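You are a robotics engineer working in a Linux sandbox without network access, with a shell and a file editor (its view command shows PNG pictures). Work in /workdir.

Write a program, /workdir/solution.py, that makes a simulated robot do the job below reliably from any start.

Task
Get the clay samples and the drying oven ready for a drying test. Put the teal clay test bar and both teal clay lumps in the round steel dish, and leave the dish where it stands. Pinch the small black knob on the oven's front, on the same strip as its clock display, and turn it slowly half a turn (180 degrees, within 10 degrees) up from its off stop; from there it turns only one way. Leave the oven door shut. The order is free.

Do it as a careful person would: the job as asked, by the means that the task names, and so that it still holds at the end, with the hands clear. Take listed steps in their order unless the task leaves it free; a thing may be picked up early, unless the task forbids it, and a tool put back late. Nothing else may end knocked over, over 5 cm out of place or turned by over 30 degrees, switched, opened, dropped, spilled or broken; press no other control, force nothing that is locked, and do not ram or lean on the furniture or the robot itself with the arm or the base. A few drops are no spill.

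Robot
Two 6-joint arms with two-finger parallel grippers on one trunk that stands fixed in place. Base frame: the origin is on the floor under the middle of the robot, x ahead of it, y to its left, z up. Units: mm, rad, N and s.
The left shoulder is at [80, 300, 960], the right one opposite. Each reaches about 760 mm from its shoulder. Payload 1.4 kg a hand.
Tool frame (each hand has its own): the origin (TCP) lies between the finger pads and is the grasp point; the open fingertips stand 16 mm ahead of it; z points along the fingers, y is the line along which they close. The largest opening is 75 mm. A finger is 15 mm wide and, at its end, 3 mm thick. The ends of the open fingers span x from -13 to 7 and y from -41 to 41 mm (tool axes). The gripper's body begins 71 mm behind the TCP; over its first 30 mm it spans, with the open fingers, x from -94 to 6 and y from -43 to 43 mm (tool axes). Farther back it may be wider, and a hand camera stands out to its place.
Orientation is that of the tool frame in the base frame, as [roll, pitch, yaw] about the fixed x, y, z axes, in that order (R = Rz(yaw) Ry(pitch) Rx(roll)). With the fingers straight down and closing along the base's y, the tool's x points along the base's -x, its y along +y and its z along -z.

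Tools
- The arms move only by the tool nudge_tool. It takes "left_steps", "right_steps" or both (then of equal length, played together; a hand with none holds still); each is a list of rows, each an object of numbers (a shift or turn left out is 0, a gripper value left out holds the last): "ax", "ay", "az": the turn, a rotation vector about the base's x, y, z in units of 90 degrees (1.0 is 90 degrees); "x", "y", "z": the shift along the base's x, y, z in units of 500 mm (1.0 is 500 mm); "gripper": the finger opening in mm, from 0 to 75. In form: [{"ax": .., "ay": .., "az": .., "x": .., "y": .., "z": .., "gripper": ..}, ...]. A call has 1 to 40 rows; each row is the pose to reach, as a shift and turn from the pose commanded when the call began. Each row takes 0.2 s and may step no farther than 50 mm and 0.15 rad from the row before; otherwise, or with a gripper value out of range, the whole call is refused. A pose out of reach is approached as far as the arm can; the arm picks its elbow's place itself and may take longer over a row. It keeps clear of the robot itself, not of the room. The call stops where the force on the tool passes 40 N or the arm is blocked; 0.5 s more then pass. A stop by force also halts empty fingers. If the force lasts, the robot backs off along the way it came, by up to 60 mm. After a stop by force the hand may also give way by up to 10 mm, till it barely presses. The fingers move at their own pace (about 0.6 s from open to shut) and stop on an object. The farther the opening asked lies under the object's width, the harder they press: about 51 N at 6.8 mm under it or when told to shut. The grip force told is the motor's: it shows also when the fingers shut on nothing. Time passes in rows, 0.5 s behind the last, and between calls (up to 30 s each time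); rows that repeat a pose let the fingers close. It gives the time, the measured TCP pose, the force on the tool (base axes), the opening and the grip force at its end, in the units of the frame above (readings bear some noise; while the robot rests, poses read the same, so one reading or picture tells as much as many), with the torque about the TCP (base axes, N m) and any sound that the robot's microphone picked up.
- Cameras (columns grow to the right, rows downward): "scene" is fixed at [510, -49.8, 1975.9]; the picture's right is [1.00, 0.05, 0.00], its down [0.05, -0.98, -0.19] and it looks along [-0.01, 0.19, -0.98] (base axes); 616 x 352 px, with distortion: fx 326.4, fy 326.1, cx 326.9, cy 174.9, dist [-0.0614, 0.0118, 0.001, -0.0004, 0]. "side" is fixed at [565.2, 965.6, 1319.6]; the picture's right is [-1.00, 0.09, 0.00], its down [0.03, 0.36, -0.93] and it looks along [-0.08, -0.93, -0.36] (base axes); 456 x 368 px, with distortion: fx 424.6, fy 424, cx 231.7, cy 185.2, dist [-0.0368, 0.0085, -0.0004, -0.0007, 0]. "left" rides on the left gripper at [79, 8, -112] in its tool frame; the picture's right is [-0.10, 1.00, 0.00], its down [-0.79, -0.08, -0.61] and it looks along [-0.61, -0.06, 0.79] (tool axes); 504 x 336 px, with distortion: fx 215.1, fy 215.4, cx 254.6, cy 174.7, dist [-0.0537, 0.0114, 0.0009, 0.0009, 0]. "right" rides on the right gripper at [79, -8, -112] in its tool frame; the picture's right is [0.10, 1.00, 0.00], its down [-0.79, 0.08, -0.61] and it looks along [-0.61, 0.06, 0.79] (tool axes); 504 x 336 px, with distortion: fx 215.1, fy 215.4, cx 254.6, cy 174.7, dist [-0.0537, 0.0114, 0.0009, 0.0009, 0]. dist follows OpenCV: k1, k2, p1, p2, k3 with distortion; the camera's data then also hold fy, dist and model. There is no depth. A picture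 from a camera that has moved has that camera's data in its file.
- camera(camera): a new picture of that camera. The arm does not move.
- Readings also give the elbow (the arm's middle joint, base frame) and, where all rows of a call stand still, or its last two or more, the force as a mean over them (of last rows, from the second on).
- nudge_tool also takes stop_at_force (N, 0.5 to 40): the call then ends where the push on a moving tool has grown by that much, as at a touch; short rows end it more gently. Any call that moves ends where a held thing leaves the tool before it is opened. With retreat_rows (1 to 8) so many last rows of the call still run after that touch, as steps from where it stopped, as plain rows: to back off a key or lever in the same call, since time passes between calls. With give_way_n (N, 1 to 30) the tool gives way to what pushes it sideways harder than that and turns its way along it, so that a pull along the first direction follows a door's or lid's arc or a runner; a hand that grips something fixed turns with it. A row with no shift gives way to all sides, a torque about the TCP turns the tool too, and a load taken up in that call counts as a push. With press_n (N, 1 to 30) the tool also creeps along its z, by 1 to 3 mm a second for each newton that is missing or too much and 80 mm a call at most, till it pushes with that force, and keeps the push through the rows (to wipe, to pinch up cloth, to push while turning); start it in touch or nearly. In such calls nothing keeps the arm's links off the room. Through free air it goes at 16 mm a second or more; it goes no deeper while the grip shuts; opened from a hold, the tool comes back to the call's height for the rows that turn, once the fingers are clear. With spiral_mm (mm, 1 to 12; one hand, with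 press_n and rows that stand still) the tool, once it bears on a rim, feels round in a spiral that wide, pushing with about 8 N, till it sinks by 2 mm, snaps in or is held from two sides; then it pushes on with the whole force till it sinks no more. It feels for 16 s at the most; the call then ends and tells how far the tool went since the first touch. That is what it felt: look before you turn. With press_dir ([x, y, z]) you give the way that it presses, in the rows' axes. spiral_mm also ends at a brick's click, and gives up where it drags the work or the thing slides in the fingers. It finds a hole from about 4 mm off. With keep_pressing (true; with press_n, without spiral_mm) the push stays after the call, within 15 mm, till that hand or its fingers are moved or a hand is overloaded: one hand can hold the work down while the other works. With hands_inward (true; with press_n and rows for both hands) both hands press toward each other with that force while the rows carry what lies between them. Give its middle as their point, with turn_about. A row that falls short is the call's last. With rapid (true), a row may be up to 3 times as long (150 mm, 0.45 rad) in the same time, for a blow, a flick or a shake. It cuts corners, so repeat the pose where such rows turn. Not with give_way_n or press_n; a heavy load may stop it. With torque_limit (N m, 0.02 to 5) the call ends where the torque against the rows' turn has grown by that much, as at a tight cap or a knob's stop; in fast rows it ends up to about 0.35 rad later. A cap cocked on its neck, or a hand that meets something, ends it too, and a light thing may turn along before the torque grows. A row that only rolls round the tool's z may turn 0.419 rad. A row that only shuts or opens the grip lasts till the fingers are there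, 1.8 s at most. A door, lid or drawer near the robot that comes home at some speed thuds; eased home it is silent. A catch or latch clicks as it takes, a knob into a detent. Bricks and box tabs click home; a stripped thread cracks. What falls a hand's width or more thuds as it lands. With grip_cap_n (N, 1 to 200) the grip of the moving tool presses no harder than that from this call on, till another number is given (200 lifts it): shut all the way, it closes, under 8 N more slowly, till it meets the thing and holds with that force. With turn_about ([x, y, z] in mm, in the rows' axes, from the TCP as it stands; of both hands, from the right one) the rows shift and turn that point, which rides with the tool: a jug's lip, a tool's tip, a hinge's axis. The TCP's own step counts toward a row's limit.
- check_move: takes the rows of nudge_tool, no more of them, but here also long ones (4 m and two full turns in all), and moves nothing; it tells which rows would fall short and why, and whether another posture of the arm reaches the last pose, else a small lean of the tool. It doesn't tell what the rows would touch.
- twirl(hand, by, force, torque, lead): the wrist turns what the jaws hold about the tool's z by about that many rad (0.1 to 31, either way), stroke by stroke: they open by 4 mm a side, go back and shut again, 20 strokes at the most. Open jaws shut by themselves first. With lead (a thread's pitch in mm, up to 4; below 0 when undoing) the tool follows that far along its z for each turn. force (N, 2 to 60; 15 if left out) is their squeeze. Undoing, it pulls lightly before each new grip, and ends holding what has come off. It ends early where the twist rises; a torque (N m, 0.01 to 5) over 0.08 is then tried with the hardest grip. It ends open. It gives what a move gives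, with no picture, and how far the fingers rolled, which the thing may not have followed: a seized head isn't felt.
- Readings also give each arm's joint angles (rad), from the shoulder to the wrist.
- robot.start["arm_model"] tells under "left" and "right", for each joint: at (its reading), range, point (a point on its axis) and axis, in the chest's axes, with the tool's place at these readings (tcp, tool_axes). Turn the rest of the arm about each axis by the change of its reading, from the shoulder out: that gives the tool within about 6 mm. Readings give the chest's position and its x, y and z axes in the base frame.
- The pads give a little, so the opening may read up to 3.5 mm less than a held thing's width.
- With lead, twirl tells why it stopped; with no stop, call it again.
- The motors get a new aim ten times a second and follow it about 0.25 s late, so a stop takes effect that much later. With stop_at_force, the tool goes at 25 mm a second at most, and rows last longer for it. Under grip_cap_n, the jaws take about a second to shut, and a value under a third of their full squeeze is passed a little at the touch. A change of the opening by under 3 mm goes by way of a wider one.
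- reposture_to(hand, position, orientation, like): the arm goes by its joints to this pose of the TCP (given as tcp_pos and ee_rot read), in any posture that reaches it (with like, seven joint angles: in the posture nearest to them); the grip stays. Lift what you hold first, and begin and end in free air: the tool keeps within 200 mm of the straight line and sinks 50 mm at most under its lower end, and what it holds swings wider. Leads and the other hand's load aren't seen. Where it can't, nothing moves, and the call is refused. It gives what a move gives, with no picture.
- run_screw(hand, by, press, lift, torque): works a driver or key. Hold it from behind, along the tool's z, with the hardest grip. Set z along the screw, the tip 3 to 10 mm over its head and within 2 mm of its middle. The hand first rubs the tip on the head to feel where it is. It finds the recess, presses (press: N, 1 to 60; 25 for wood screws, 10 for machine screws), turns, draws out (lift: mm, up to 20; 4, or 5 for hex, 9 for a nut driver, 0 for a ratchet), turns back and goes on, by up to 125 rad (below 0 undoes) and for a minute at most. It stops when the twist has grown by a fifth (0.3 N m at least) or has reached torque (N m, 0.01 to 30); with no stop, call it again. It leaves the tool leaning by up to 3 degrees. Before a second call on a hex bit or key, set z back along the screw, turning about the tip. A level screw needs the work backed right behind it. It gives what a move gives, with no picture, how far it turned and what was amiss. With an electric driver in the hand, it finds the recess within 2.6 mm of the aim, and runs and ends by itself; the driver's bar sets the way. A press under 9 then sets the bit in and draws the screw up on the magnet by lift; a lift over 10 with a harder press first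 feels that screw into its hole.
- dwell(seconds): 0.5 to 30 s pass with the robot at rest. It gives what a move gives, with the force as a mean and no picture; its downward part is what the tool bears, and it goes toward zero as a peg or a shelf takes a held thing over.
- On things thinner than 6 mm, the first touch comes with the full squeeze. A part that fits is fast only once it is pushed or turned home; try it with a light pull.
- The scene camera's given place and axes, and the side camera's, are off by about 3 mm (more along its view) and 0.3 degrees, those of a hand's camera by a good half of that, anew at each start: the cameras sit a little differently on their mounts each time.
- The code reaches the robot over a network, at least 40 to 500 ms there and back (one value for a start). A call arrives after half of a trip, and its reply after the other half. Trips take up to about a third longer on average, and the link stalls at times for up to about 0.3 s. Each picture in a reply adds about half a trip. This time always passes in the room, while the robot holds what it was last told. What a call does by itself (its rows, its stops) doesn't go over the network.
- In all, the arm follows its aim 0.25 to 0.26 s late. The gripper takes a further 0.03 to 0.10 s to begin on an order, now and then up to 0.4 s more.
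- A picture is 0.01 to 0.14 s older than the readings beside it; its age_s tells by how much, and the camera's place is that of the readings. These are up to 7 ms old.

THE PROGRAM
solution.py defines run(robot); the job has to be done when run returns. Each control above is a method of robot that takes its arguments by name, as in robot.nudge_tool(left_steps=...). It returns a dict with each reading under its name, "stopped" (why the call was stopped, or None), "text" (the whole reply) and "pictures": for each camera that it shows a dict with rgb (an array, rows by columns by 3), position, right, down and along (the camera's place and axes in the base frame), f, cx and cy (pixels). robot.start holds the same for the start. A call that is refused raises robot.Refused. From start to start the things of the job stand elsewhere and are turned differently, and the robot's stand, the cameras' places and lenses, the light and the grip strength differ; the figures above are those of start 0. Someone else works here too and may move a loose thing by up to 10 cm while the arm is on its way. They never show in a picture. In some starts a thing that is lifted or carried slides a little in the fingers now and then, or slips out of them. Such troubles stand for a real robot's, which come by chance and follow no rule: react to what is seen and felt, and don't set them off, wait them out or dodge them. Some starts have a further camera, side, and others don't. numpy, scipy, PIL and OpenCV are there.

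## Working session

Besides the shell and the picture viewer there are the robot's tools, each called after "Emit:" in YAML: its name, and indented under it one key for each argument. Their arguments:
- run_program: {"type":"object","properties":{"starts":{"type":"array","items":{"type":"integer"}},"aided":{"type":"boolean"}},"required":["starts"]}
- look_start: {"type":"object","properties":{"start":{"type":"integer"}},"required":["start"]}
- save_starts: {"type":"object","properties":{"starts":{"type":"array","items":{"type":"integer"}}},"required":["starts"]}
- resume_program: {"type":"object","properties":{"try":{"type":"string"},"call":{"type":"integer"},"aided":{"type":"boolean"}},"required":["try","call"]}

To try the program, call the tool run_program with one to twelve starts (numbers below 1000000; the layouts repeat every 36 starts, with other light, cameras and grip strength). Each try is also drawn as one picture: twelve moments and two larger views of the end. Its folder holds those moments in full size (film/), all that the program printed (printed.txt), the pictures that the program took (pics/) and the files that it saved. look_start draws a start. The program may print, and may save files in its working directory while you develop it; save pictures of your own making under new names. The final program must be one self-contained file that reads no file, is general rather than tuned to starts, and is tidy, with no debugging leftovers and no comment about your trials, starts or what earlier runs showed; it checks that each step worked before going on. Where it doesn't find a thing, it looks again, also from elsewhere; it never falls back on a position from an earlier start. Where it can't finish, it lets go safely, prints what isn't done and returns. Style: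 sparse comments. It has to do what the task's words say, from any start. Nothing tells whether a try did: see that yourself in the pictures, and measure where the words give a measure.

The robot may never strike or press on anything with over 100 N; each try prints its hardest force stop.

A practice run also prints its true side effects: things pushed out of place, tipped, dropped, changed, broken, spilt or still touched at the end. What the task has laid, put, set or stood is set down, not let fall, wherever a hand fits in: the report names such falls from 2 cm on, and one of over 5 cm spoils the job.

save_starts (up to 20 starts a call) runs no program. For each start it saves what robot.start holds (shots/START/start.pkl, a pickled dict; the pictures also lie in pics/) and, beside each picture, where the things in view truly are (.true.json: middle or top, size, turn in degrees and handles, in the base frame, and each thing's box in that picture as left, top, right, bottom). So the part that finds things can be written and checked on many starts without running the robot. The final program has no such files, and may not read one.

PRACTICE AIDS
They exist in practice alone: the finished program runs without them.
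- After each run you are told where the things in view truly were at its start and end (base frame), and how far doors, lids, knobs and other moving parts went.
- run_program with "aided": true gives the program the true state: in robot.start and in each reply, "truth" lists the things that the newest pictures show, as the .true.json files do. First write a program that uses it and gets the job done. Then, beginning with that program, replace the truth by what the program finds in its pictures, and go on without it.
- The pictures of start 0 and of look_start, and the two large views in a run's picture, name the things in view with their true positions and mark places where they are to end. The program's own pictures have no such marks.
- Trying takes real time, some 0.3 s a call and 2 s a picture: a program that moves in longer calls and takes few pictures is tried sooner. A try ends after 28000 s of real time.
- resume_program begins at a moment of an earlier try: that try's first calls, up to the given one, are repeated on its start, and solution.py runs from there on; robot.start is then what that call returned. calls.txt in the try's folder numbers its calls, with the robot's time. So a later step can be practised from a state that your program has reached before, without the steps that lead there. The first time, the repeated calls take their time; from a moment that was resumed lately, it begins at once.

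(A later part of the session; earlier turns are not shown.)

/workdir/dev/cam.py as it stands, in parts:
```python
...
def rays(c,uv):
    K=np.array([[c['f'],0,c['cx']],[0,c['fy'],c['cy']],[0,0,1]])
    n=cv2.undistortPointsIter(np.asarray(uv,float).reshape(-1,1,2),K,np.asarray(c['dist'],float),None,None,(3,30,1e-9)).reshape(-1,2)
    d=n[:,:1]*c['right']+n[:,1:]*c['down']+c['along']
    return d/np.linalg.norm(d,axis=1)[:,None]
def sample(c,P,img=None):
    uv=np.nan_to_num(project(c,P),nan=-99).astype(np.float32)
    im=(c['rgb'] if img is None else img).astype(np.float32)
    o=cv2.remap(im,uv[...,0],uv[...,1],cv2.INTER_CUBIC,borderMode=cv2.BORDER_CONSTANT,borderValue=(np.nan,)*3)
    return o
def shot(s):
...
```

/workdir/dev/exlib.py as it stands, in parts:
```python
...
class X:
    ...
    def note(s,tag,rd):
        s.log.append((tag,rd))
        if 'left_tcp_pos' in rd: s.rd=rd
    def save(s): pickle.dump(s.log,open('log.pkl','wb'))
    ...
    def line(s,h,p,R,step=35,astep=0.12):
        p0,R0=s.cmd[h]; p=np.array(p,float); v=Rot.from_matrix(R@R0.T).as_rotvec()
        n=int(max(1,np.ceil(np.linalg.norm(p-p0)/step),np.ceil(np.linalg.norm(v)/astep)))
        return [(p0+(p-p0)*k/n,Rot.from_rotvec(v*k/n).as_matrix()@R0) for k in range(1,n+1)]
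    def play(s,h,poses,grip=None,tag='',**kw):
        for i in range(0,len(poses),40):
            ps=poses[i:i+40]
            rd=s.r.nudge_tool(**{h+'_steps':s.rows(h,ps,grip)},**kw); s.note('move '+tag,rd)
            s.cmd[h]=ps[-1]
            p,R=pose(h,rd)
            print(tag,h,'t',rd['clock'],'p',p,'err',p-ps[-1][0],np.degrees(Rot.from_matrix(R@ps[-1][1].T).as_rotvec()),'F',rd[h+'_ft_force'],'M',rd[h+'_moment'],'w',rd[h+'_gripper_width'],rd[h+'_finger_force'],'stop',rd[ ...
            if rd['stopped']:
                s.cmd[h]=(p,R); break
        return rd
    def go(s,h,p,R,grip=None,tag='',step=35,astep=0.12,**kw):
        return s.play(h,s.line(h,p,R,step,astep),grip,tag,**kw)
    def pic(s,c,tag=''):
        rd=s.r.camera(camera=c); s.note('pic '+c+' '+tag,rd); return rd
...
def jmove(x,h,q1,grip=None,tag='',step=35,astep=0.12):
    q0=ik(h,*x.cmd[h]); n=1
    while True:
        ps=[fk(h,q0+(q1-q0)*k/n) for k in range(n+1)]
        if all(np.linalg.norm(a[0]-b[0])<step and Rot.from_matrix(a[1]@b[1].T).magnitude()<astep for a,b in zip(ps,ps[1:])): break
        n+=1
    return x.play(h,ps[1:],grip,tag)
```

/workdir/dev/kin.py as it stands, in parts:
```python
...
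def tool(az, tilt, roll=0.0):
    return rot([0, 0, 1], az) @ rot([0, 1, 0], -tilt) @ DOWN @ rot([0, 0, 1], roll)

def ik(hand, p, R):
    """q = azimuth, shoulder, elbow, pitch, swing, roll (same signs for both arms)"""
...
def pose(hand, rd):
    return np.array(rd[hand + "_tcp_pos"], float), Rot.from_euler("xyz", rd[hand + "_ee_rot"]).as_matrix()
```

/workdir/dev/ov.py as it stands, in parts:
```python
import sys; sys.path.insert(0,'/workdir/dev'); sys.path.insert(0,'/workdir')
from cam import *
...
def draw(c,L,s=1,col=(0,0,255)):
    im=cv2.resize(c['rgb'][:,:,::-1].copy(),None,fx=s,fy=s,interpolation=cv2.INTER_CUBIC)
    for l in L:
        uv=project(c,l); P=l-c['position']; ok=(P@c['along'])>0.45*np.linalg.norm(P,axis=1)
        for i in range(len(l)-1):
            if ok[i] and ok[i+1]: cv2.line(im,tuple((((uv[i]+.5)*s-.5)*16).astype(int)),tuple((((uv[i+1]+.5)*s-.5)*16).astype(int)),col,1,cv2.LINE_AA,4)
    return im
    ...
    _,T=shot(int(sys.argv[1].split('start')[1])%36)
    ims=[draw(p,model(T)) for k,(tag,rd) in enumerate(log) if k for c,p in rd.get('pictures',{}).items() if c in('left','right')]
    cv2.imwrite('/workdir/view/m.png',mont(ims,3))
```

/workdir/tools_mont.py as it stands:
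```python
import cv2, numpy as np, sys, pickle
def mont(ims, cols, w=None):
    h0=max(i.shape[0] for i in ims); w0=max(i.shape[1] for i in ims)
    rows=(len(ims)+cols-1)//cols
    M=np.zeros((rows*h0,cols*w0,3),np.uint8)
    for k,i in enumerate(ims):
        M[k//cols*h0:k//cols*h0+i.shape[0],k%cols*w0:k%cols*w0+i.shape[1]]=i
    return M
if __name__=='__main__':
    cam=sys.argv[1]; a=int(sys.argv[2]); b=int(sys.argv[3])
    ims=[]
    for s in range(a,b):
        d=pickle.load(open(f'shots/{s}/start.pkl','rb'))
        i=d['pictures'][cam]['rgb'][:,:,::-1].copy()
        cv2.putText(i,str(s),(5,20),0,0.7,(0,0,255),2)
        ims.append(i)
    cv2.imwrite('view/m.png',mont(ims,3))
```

View /workdir/view/m.png

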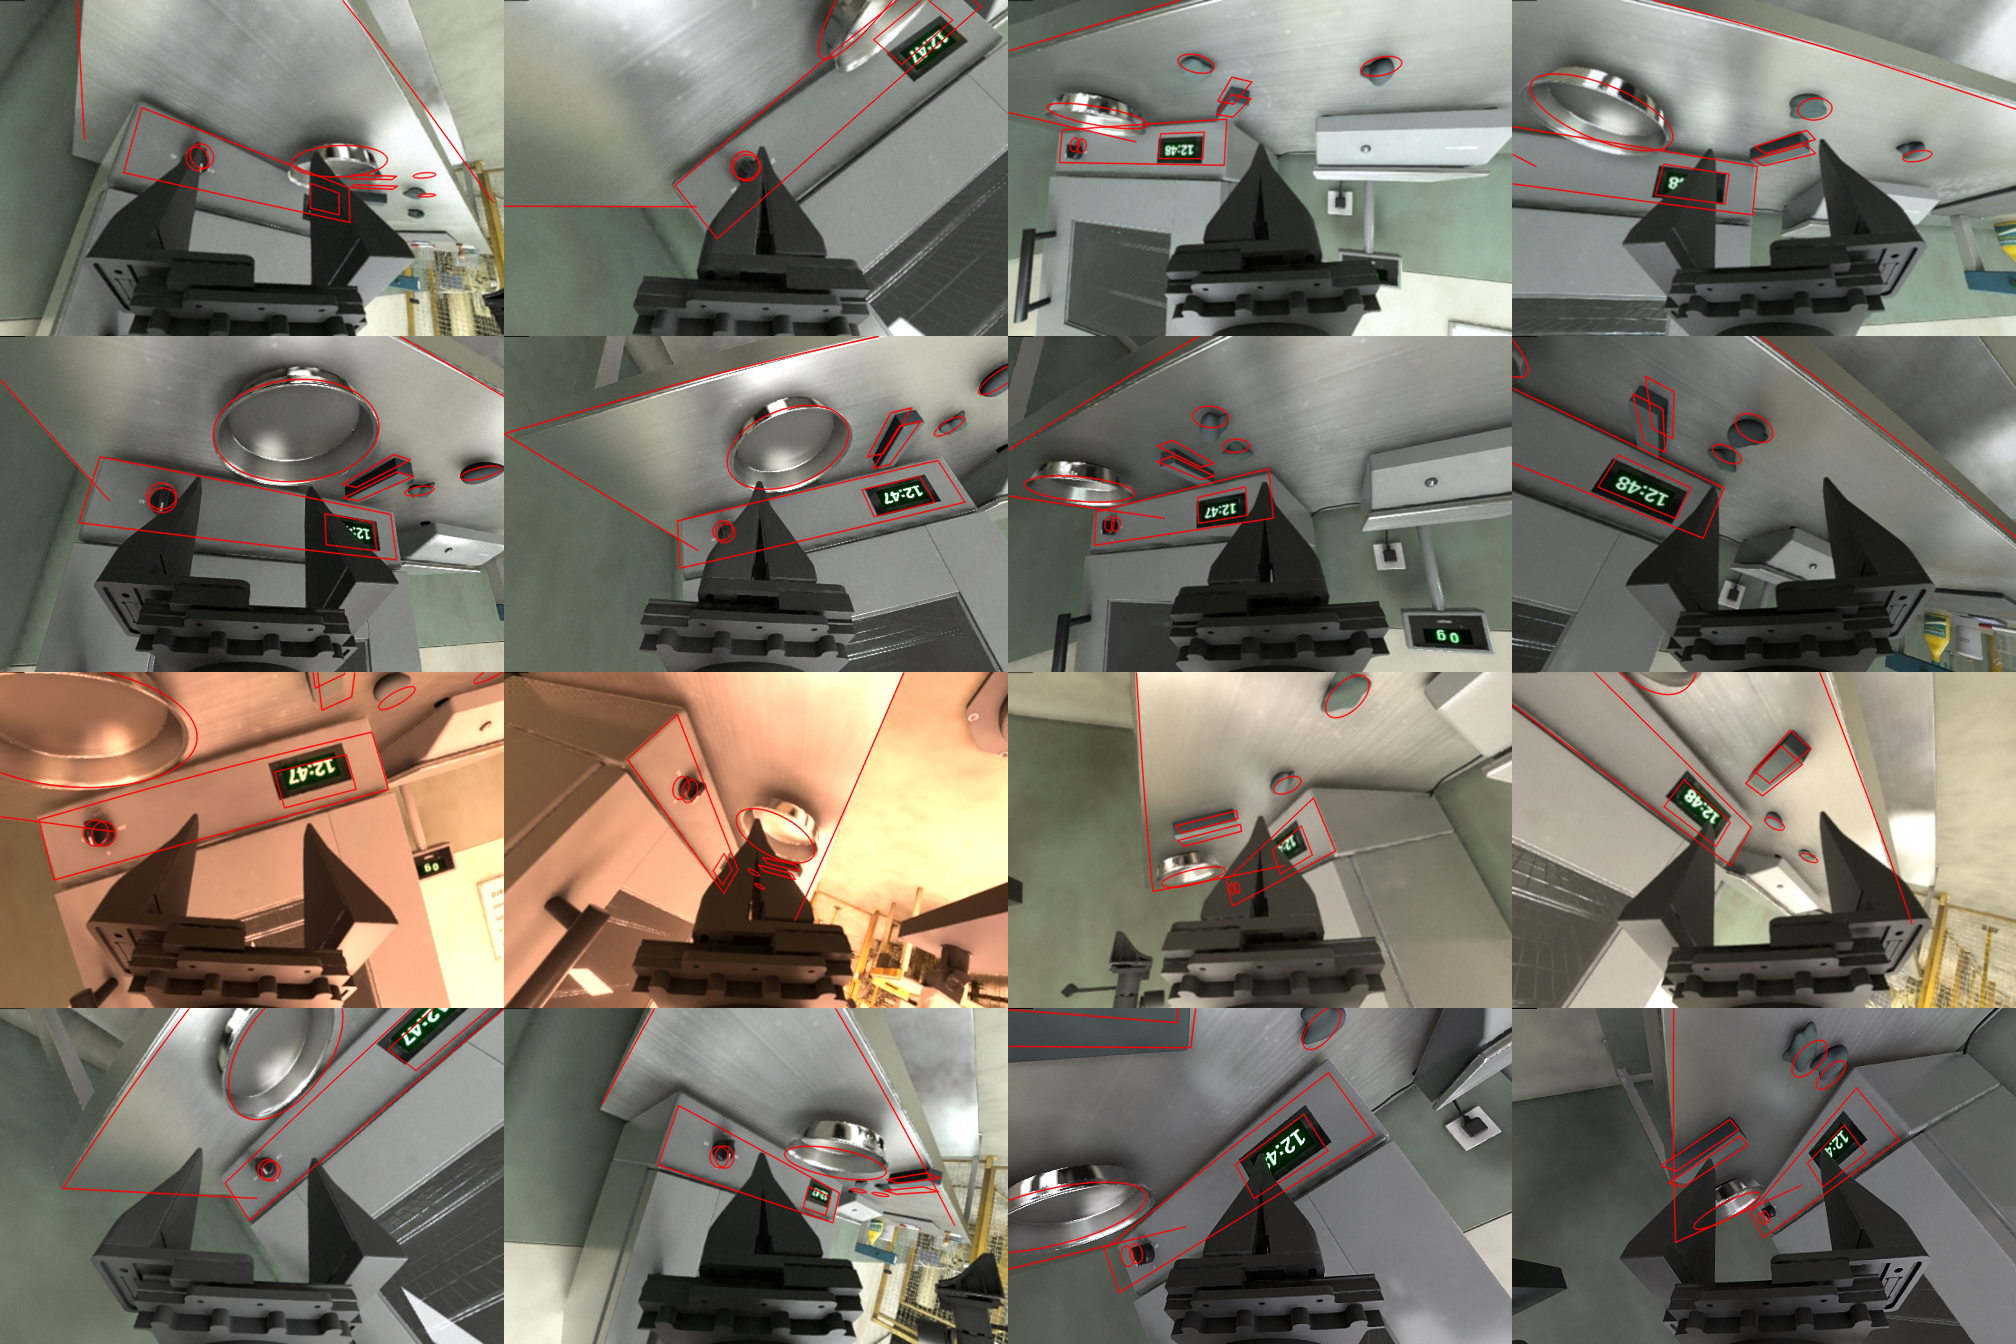

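```bash
cd /workdir; python3 - <<'E'
import sys; sys.path.insert(0,'/workdir/dev')
from ov import *
from kin import *
out=[]
for s,h in ((0,'left'),):
    log=pickle.load(open(f'/workdir/runs/005_start{s}/log.pkl','rb'))
    for w in (1,0):
        I=[]
        for k,(tag,rd) in enumerate(log):
            if tag.startswith('pic '+h) and (log[k-1][1][h+'_gripper_width']>30)==w:
                c=rd['pictures'][h]; I.append(c['rgb']); p,R=pose(h,log[k-1][1])
        print((c['position']-p)@R,c['right']@R,c['down']@R,c['along']@R,c['f'],c['cx'],c['cy'])
        m=np.mean(I,0)[130:,90:430,::-1]; m=(255*(m/200).clip(0,1)**.55).astype(np.uint8)
        m=cv2.resize(m,None,fx=4,fy=4,interpolation=cv2.INTER_CUBIC)
        for x in range(100,430,20): cv2.line(m,((x-90)*4+2,0),((x-90)*4+2,10),(0,0,255)); cv2.putText(m,str(x),((x-90)*4-10,24),0,.4,(0,0,255))
        for y in range(140,336,20): cv2.line(m,(0,(y-130)*4+2),(10,(y-130)*4+2),(0,0,255)); cv2.putText(m,str(y),(12,(y-130)*4+6),0,.4,(0,0,255))
        out.append(m)
cv2.imwrite('/workdir/view/z.png',np.vstack(out))
for s in range(8):
    d,T=shot(s)
    for h in ('left','right'):
        c=d['pictures'][h]; p,R=pose(h,d); print(s,h,((c['position']-p)@R).round(1),(c['along']@R).round(3),c['f'],c['cx'],c['cy'],c['dist'],c['rgb'].shape)
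E
```

```text
[  79.62491896    7.1212728  -112.23502018] [-0.09651791  0.99525948  0.00135425] [-0.78657026 -0.07548715 -0.61291661] [-0.60992585 -0.06018362  0.7901973 ] 215.1 254.6 174.7
[  79.30216896    8.47744163 -111.80299183] [-9.60833787e-02  9.95301533e-01 -4.26550948e-04] [-0.78720614 -0.07633004 -0.61191473] [-0.60909982 -0.0584387   0.79093557] 215.1 254.6 174.7
0 left [  78.9    8.3 -111.7] [-0.609 -0.06   0.791] 215.1 254.6 174.7 [-0.0537  0.0114  0.0009  0.0009  0.    ] (336, 504, 3)
0 right [  78.8   -6.5 -112.6] [-0.61   0.059  0.79 ] 215.1 254.6 174.7 [-0.0537  0.0114  0.0009  0.0009  0.    ] (336, 504, 3)
1 left [  79.     7.6 -111.5] [-0.61  -0.058  0.791] 215.1 254.6 174.7 [-0.0537  0.0114  0.0009  0.0009  0.    ] (336, 504, 3)
1 right [  80.2   -8.1 -112.5] [-0.61   0.061  0.79 ] 215.1 254.6 174.7 [-0.0537  0.0114  0.0009  0.0009  0.    ] (336, 504, 3)
2 left [  79.4    7.8 -111.3] [-0.609 -0.061  0.791] 215.1 254.6 174.7 [-0.0537  0.0114  0.0009  0.0009  0.    ] (336, 504, 3)
2 right [  80.4   -6.9 -112.6] [-0.609  0.059  0.791] 215.1 254.6 174.7 [-0.0537  0.0114  0.0009  0.0009  0.    ] (336, 504, 3)
3 left [  79.4    7.5 -111.6] [-0.609 -0.06   0.791] 215.1 254.6 174.7 [-0.0537  0.0114  0.0009  0.0009  0.    ] (336, 504, 3)
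3 right [  80.2   -7.9 -112.3] [-0.609  0.06   0.791] 215.1 254.6 174.7 [-0.0537  0.0114  0.0009  0.0009  0.    ] (336, 504, 3)
4 left [  78.9    7.  -111.7] [-0.609 -0.061  0.791] 215.1 254.6 174.7 [-0.0537  0.0114  0.0009  0.0009  0.    ] (336, 504, 3)
4 right [  80.2   -8.3 -112.4] [-0.609  0.06   0.791] 215.1 254.6 174.7 [-0.0537  0.0114  0.0009  0.0009  0.    ] (336, 504, 3)
5 left [  78.9    8.4 -111.3] [-0.61  -0.061  0.79 ] 215.1 254.6 174.7 [-0.0537  0.0114  0.0009  0.0009  0.    ] (336, 504, 3)
5 right [  77.6   -6.4 -112.5] [-0.61   0.058  0.791] 215.1 254.6 174.7 [-0.0537  0.0114  0.0009  0.0009  0.    ] (336, 504, 3)
6 left [  79.5    8.  -111.8] [-0.611 -0.059  0.79 ] 215.1 254.6 174.7 [-0.0537  0.0114  0.0009  0.0009  0.    ] (336, 504, 3)
6 right [  79.6   -6.7 -112.5] [-0.61  0.06  0.79] 215.1 254.6 174.7 [-0.0537  0.0114  0.0009  0.0009  0.    ] (336, 504, 3)
7 left [  79.7    7.5 -111.7] [-0.609 -0.06   0.791] 215.1 254.6 174.7 [-0.0537  0.0114  0.0009  0.0009  0.    ] (336, 504, 3)
7 right [  80.1   -7.4 -112.7] [-0.609  0.059  0.791] 215.1 254.6 174.7 [-0.0537  0.0114  0.0009  0.0009  0.    ] (336, 504, 3)
```

View /workdir/view/z.png

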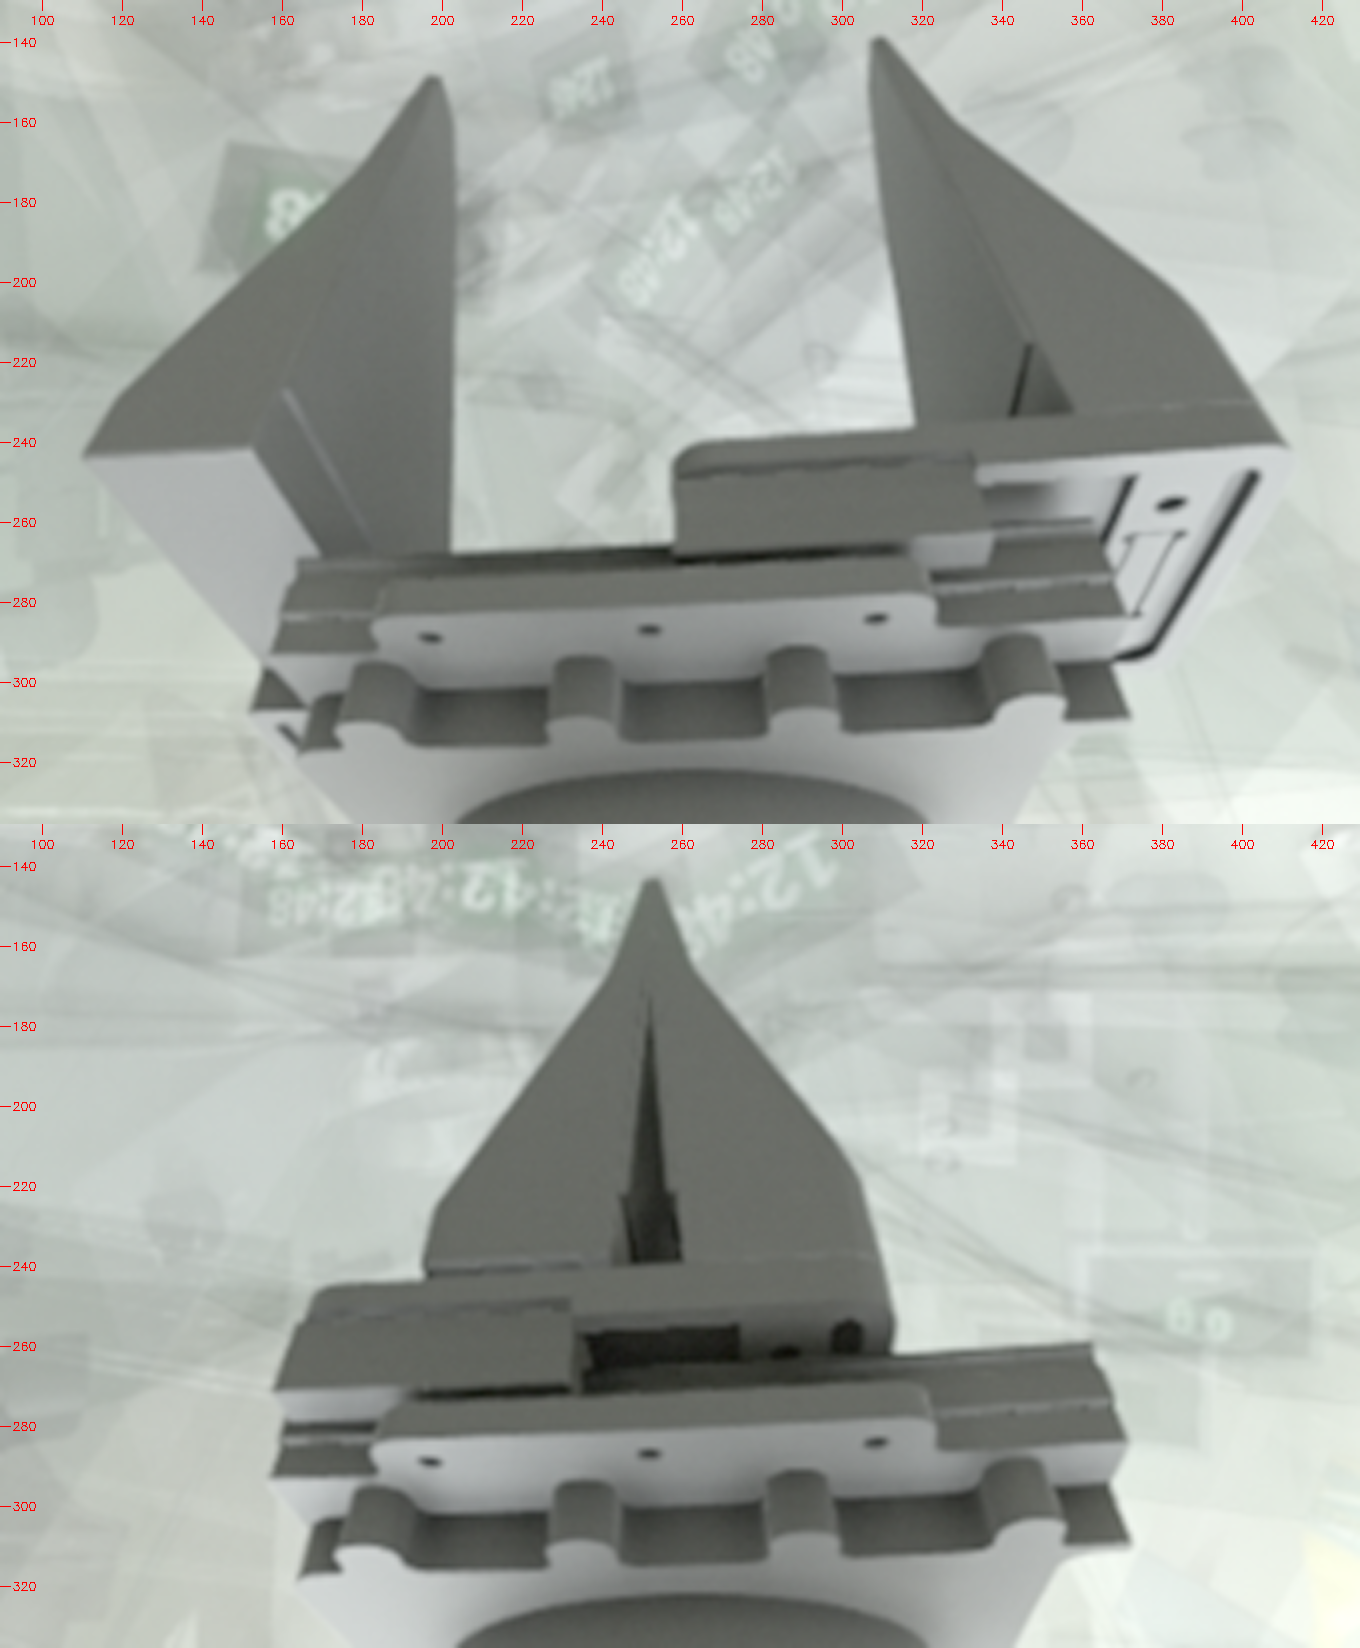

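```bash
cd /workdir; python3 - <<'E'
import sys; sys.path.insert(0,'/workdir/dev')
from cam import *
c=dict(position=np.array([79.3,7.8,-111.8]),right=np.array([-0.0963,0.9953,0.0005]),down=np.array([-0.787,-0.076,-0.6123]),along=np.array([-0.6095,-0.0593,0.7905]),f=215.1,fy=215.4,cx=254.6,cy=174.7,dist=[-0.0537,0.0114,0.0009,0.0009,0])
def tri(a,b,dy):
    ra,rb=rays(c,[a,b]); A=np.stack([ra,-rb],1); t=np.linalg.lstsq(A,np.array([0,dy,0]),rcond=None)[0]
    return (c['position']+t[0]*ra).round(1), np.linalg.norm(A@t-[0,dy,0]).round(1)
for n,a,b,dy in [('tip+',(309,139),(253,143),37.5),('tip-',(198,148),(252,143),-37.5),('k1+',(328,160),(263,166),37.5),('k2+',(386,204),(303,214),37.5),('b+',(404,229),(309,237),37.5),('c+',(412,241),(312,249),37.5),('rack+',(258,245),(167,249),37.5),('rack2',(258,268),(158,271),37.5),('k1-',(181,171),(242,166),-37.5),('c-',(110,243),(196,240),-37.5),('in-',(161,227),(245,222),-37.5),('in+',(347,215),(258,222),37.5)]:
    print(n,*tri(a,b,dy))
E
cat > dev/ex3.py <<'E'
import sys
def run(robot):
    sys.stdout=open('trace.txt','w')
    x=X(robot)
    try:
        x.go('right',[400,-300,1030],tool(0,D(15)),tag='up')
        x.go('left',[400,300,1030],tool(0,D(15)),tag='up')
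        for r in (0,45,90,-45,-90):
            jmove(x,'left',ik('left',np.array([560,420,1150.]),tool(D(14),D(90),D(r))),grip=75); x.pic('side'); x.pic('scene')
        for r in (-90,0,90):
            jmove(x,'left',ik('left',np.array([500,520,1060.]),tool(D(27),D(20),D(r))),grip=75); x.pic('side')
        jmove(x,'left',ik('left',np.array([470,80,1100.]),tool(D(-28),D(35),D(0))),grip=75)
        jmove(x,'right',ik('right',np.array([470,-60,1130.]),tool(D(50),D(60),D(0))),grip=0); x.pic('right')
        for r in (45,90,-45,-90):
            jmove(x,'left',ik('left',np.array([470,100,1100.]),tool(D(-28),D(35),D(r))),grip=75); x.pic('right')
    finally:
        x.save(); sys.stdout.flush()
E
cat dev/kin.py dev/exlib.py dev/ex3.py > solution.py
python3 - <<'E'
import sys; sys.path.insert(0,'/workdir/dev')
from kin import *
D=np.radians
np.set_printoptions(precision=2,suppress=True,linewidth=150)
for h,p,R in [('left',[560,420,1150.],tool(D(14),D(90),D(0))),('left',[500,520,1060.],tool(D(27),D(20),D(0))),('left',[500,520,1060.],tool(D(27),D(20),D(90))),('left',[500,520,1060.],tool(D(27),D(20),D(-90))),('left',[470,80,1100.],tool(D(-28),D(35),D(0))),('right',[470,-60,1130.],tool(D(50),D(60),D(0)))]:
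    print(h,p,ik(h,np.array(p,float),R), p+R@[79,0,-112])
E
```

```text
tip+ [ 7.5 37.2 15.7] 0.4
tip- [  7.5 -38.4  16.2] 0.2
k1+ [ 7.  43.1 -9.5] 0.6
k2+ [  5.6  59.9 -44.9] 1.8
b+ [  6.5  59.9 -59.5] 0.5
c+ [  6.4  59.9 -65.1] 0.4
rack+ [  5.7   2.  -61.8] 0.2
rack2 [  6.4   1.9 -71.9] 0.3
k1- [  6.1 -44.3  -7.7] 0.1
c- [  9.  -60.2 -59.8] 0.4
in- [  7.9 -40.8 -51.7] 0.1
in+ [  7.9  39.8 -51.5] 0.4
left [560, 420, 1150.0] [ 0.23  0.01  1.92 -0.36  0.01 -0.  ] [ 451.33  392.9  1071.  ]
left [500, 520, 1060.0] None [ 399.72  468.91 1138.23]
left [500, 520, 1060.0] [0.36 0.73 0.55 1.52 0.04 1.47] [ 430.    573.   1165.25]
left [500, 520, 1060.0] [ 0.56  0.72  0.56  1.51 -0.03 -1.48] [ 501.73  432.22 1165.25]
left [470, 80, 1100.0] [-0.49  0.51  0.76  1.27  0.   -0.  ] [ 356.14  140.54 1146.43]
right [470, -60, 1130.0] [ 0.42  0.14  1.39  0.61  0.39 -0.24] [ 382.26 -164.56 1117.58]
```

```bash
cd /workdir; sed -i "s/tool(D(27),D(20),D(r))/tool(D(27),D(30),D(r))/; s/\[470,80,1100.\]/[470,140,1100.]/; s/\[470,100,1100.\]/[470,140,1100.]/; s/\[470,-60,1130.\]/[480,-70,1130.]/; s/tool(D(50),D(60),D(0))/tool(D(75),D(45),D(0))/" dev/ex3.py; cat dev/kin.py dev/exlib.py dev/ex3.py > solution.py
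```

```text
(no output)
```

Emit:
run_program:
  starts: [8]
  aided: true

```text
start 8: the program crashed; ended at 35 s after 24 calls; force stops 0; side effects: none; picture: runs/006_start8/film.png
truly, at the start (base frame, mm): clay test bar middle [560.0, 6.0, 912.0], turned 117.0 degrees; steel parts dish middle [607.0, -194.0, 921.0], turned 56.0 degrees; clay lump middle [644.0, 118.0, 909.0], turned 149.0 degrees; clay lump middle [685.0, 326.0, 910.0], turned -49.0 degrees; drying oven heat dial middle [704.0, -190.0, 972.0], turned to 0.0 degrees (shut 0.0, open 270.0); bench scale tare button middle [776.0, 470.0, 964.0], slid to -0.0 (shut 0.0, open 2.0)
truly, at the end (base frame, mm): clay test bar middle [560.0, 6.0, 912.0], turned 117.0 degrees; steel parts dish middle [607.0, -194.0, 921.0], turned 56.0 degrees; clay lump middle [644.0, 118.0, 909.0], turned 149.0 degrees; clay lump middle [685.0, 326.0, 910.0], turned -49.0 degrees; drying oven heat dial middle [704.0, -190.0, 972.0], turned to 0.0 degrees (shut 0.0, open 270.0); drying oven door middle [721.0, -33.0, 1255.0], turned to 0.0 degrees (shut 0.0, open 110.0)
truly, parts that move: drying oven heat dial turns from 0 (shut) to 270 (open) degrees: 0 at the start, 0 to 0 on the way, 0 at the end; bench scale tare button slides from 0 (shut) to 2 (open) mm: -0 at the start, -0 to -0 on the way, -0 at the end; drying oven door turns from 0 (shut) to 110 (open) degrees: 0 at the start, 0 to 0 on the way, 0 at the end
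Traceback (most recent call last):
  File "solution.py", line 107, in run
    jmove(x,'right',ik('right',np.array([480,-70,1130.]),tool(D(75),D(45),D(0))),grip=0); x.pic('right')
    ~~~~~^^^^^^^^^^^^^^^^^^^^^^^^^^^^^^^^^^^^^^^^^^^^^^^^^^^^^^^^^^^^^^^^^^^^^^^^^^^^^^^
  File "solution.py", line 91, in jmove
    ps=[fk(h,q0+(q1-q0)*k/n) for k in range(n+1)]
                 ~~^~~
TypeError: unsupported operand type(s) for -: 'NoneType' and 'float'
```

```bash
cd /workdir; python3 - <<'E'
import sys; sys.path.insert(0,'/workdir/dev')
from ov import *
from kin import *
log=pickle.load(open(f'/workdir/runs/006_start8/log.pkl','rb'))
ims=[]
for k,(tag,rd) in enumerate(log):
    if 'left_tcp_pos' in rd: st=rd
    if tag.startswith('pic side'):
        c=rd['pictures']['side']; p,R=pose('left',st)
        v=(c['position']-p)@R; 
        A,Z=np.meshgrid(np.arange(-180,130,.7),np.arange(-300,40,.7))
        P=np.stack([A,0*A,Z],-1) if abs(v[1])>abs(v[0]) else np.stack([0*A-44,A+25,Z],-1)
        m=np.nan_to_num(sample(c,P@R.T+p))[:,:,::-1]; m=(255*(m/200).clip(0,1)**.6).astype(np.uint8)
        o=0 if abs(v[1])>abs(v[0]) else 25
        for a in range(-150,150,50): x=int((a-o+180)/.7); cv2.line(m,(x,0),(x,485),(0,0,255) if a==0 else (255,200,0)); cv2.putText(m,str(a),(x,14),0,.4,(0,0,255))
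        for z in range(-250,40,50): y=int((z+300)/.7); cv2.line(m,(0,y),(443,y),(0,0,255) if z==0 else (255,200,0)); cv2.putText(m,str(z),(0,y),0,.4,(0,0,255))
        cv2.putText(m,str(v.astype(int)),(200,475),0,.5,(0,0,255))
        ims.append(m)
cv2.imwrite('/workdir/view/m.png',mont(ims,4))
E
```

```text
(no output)
```

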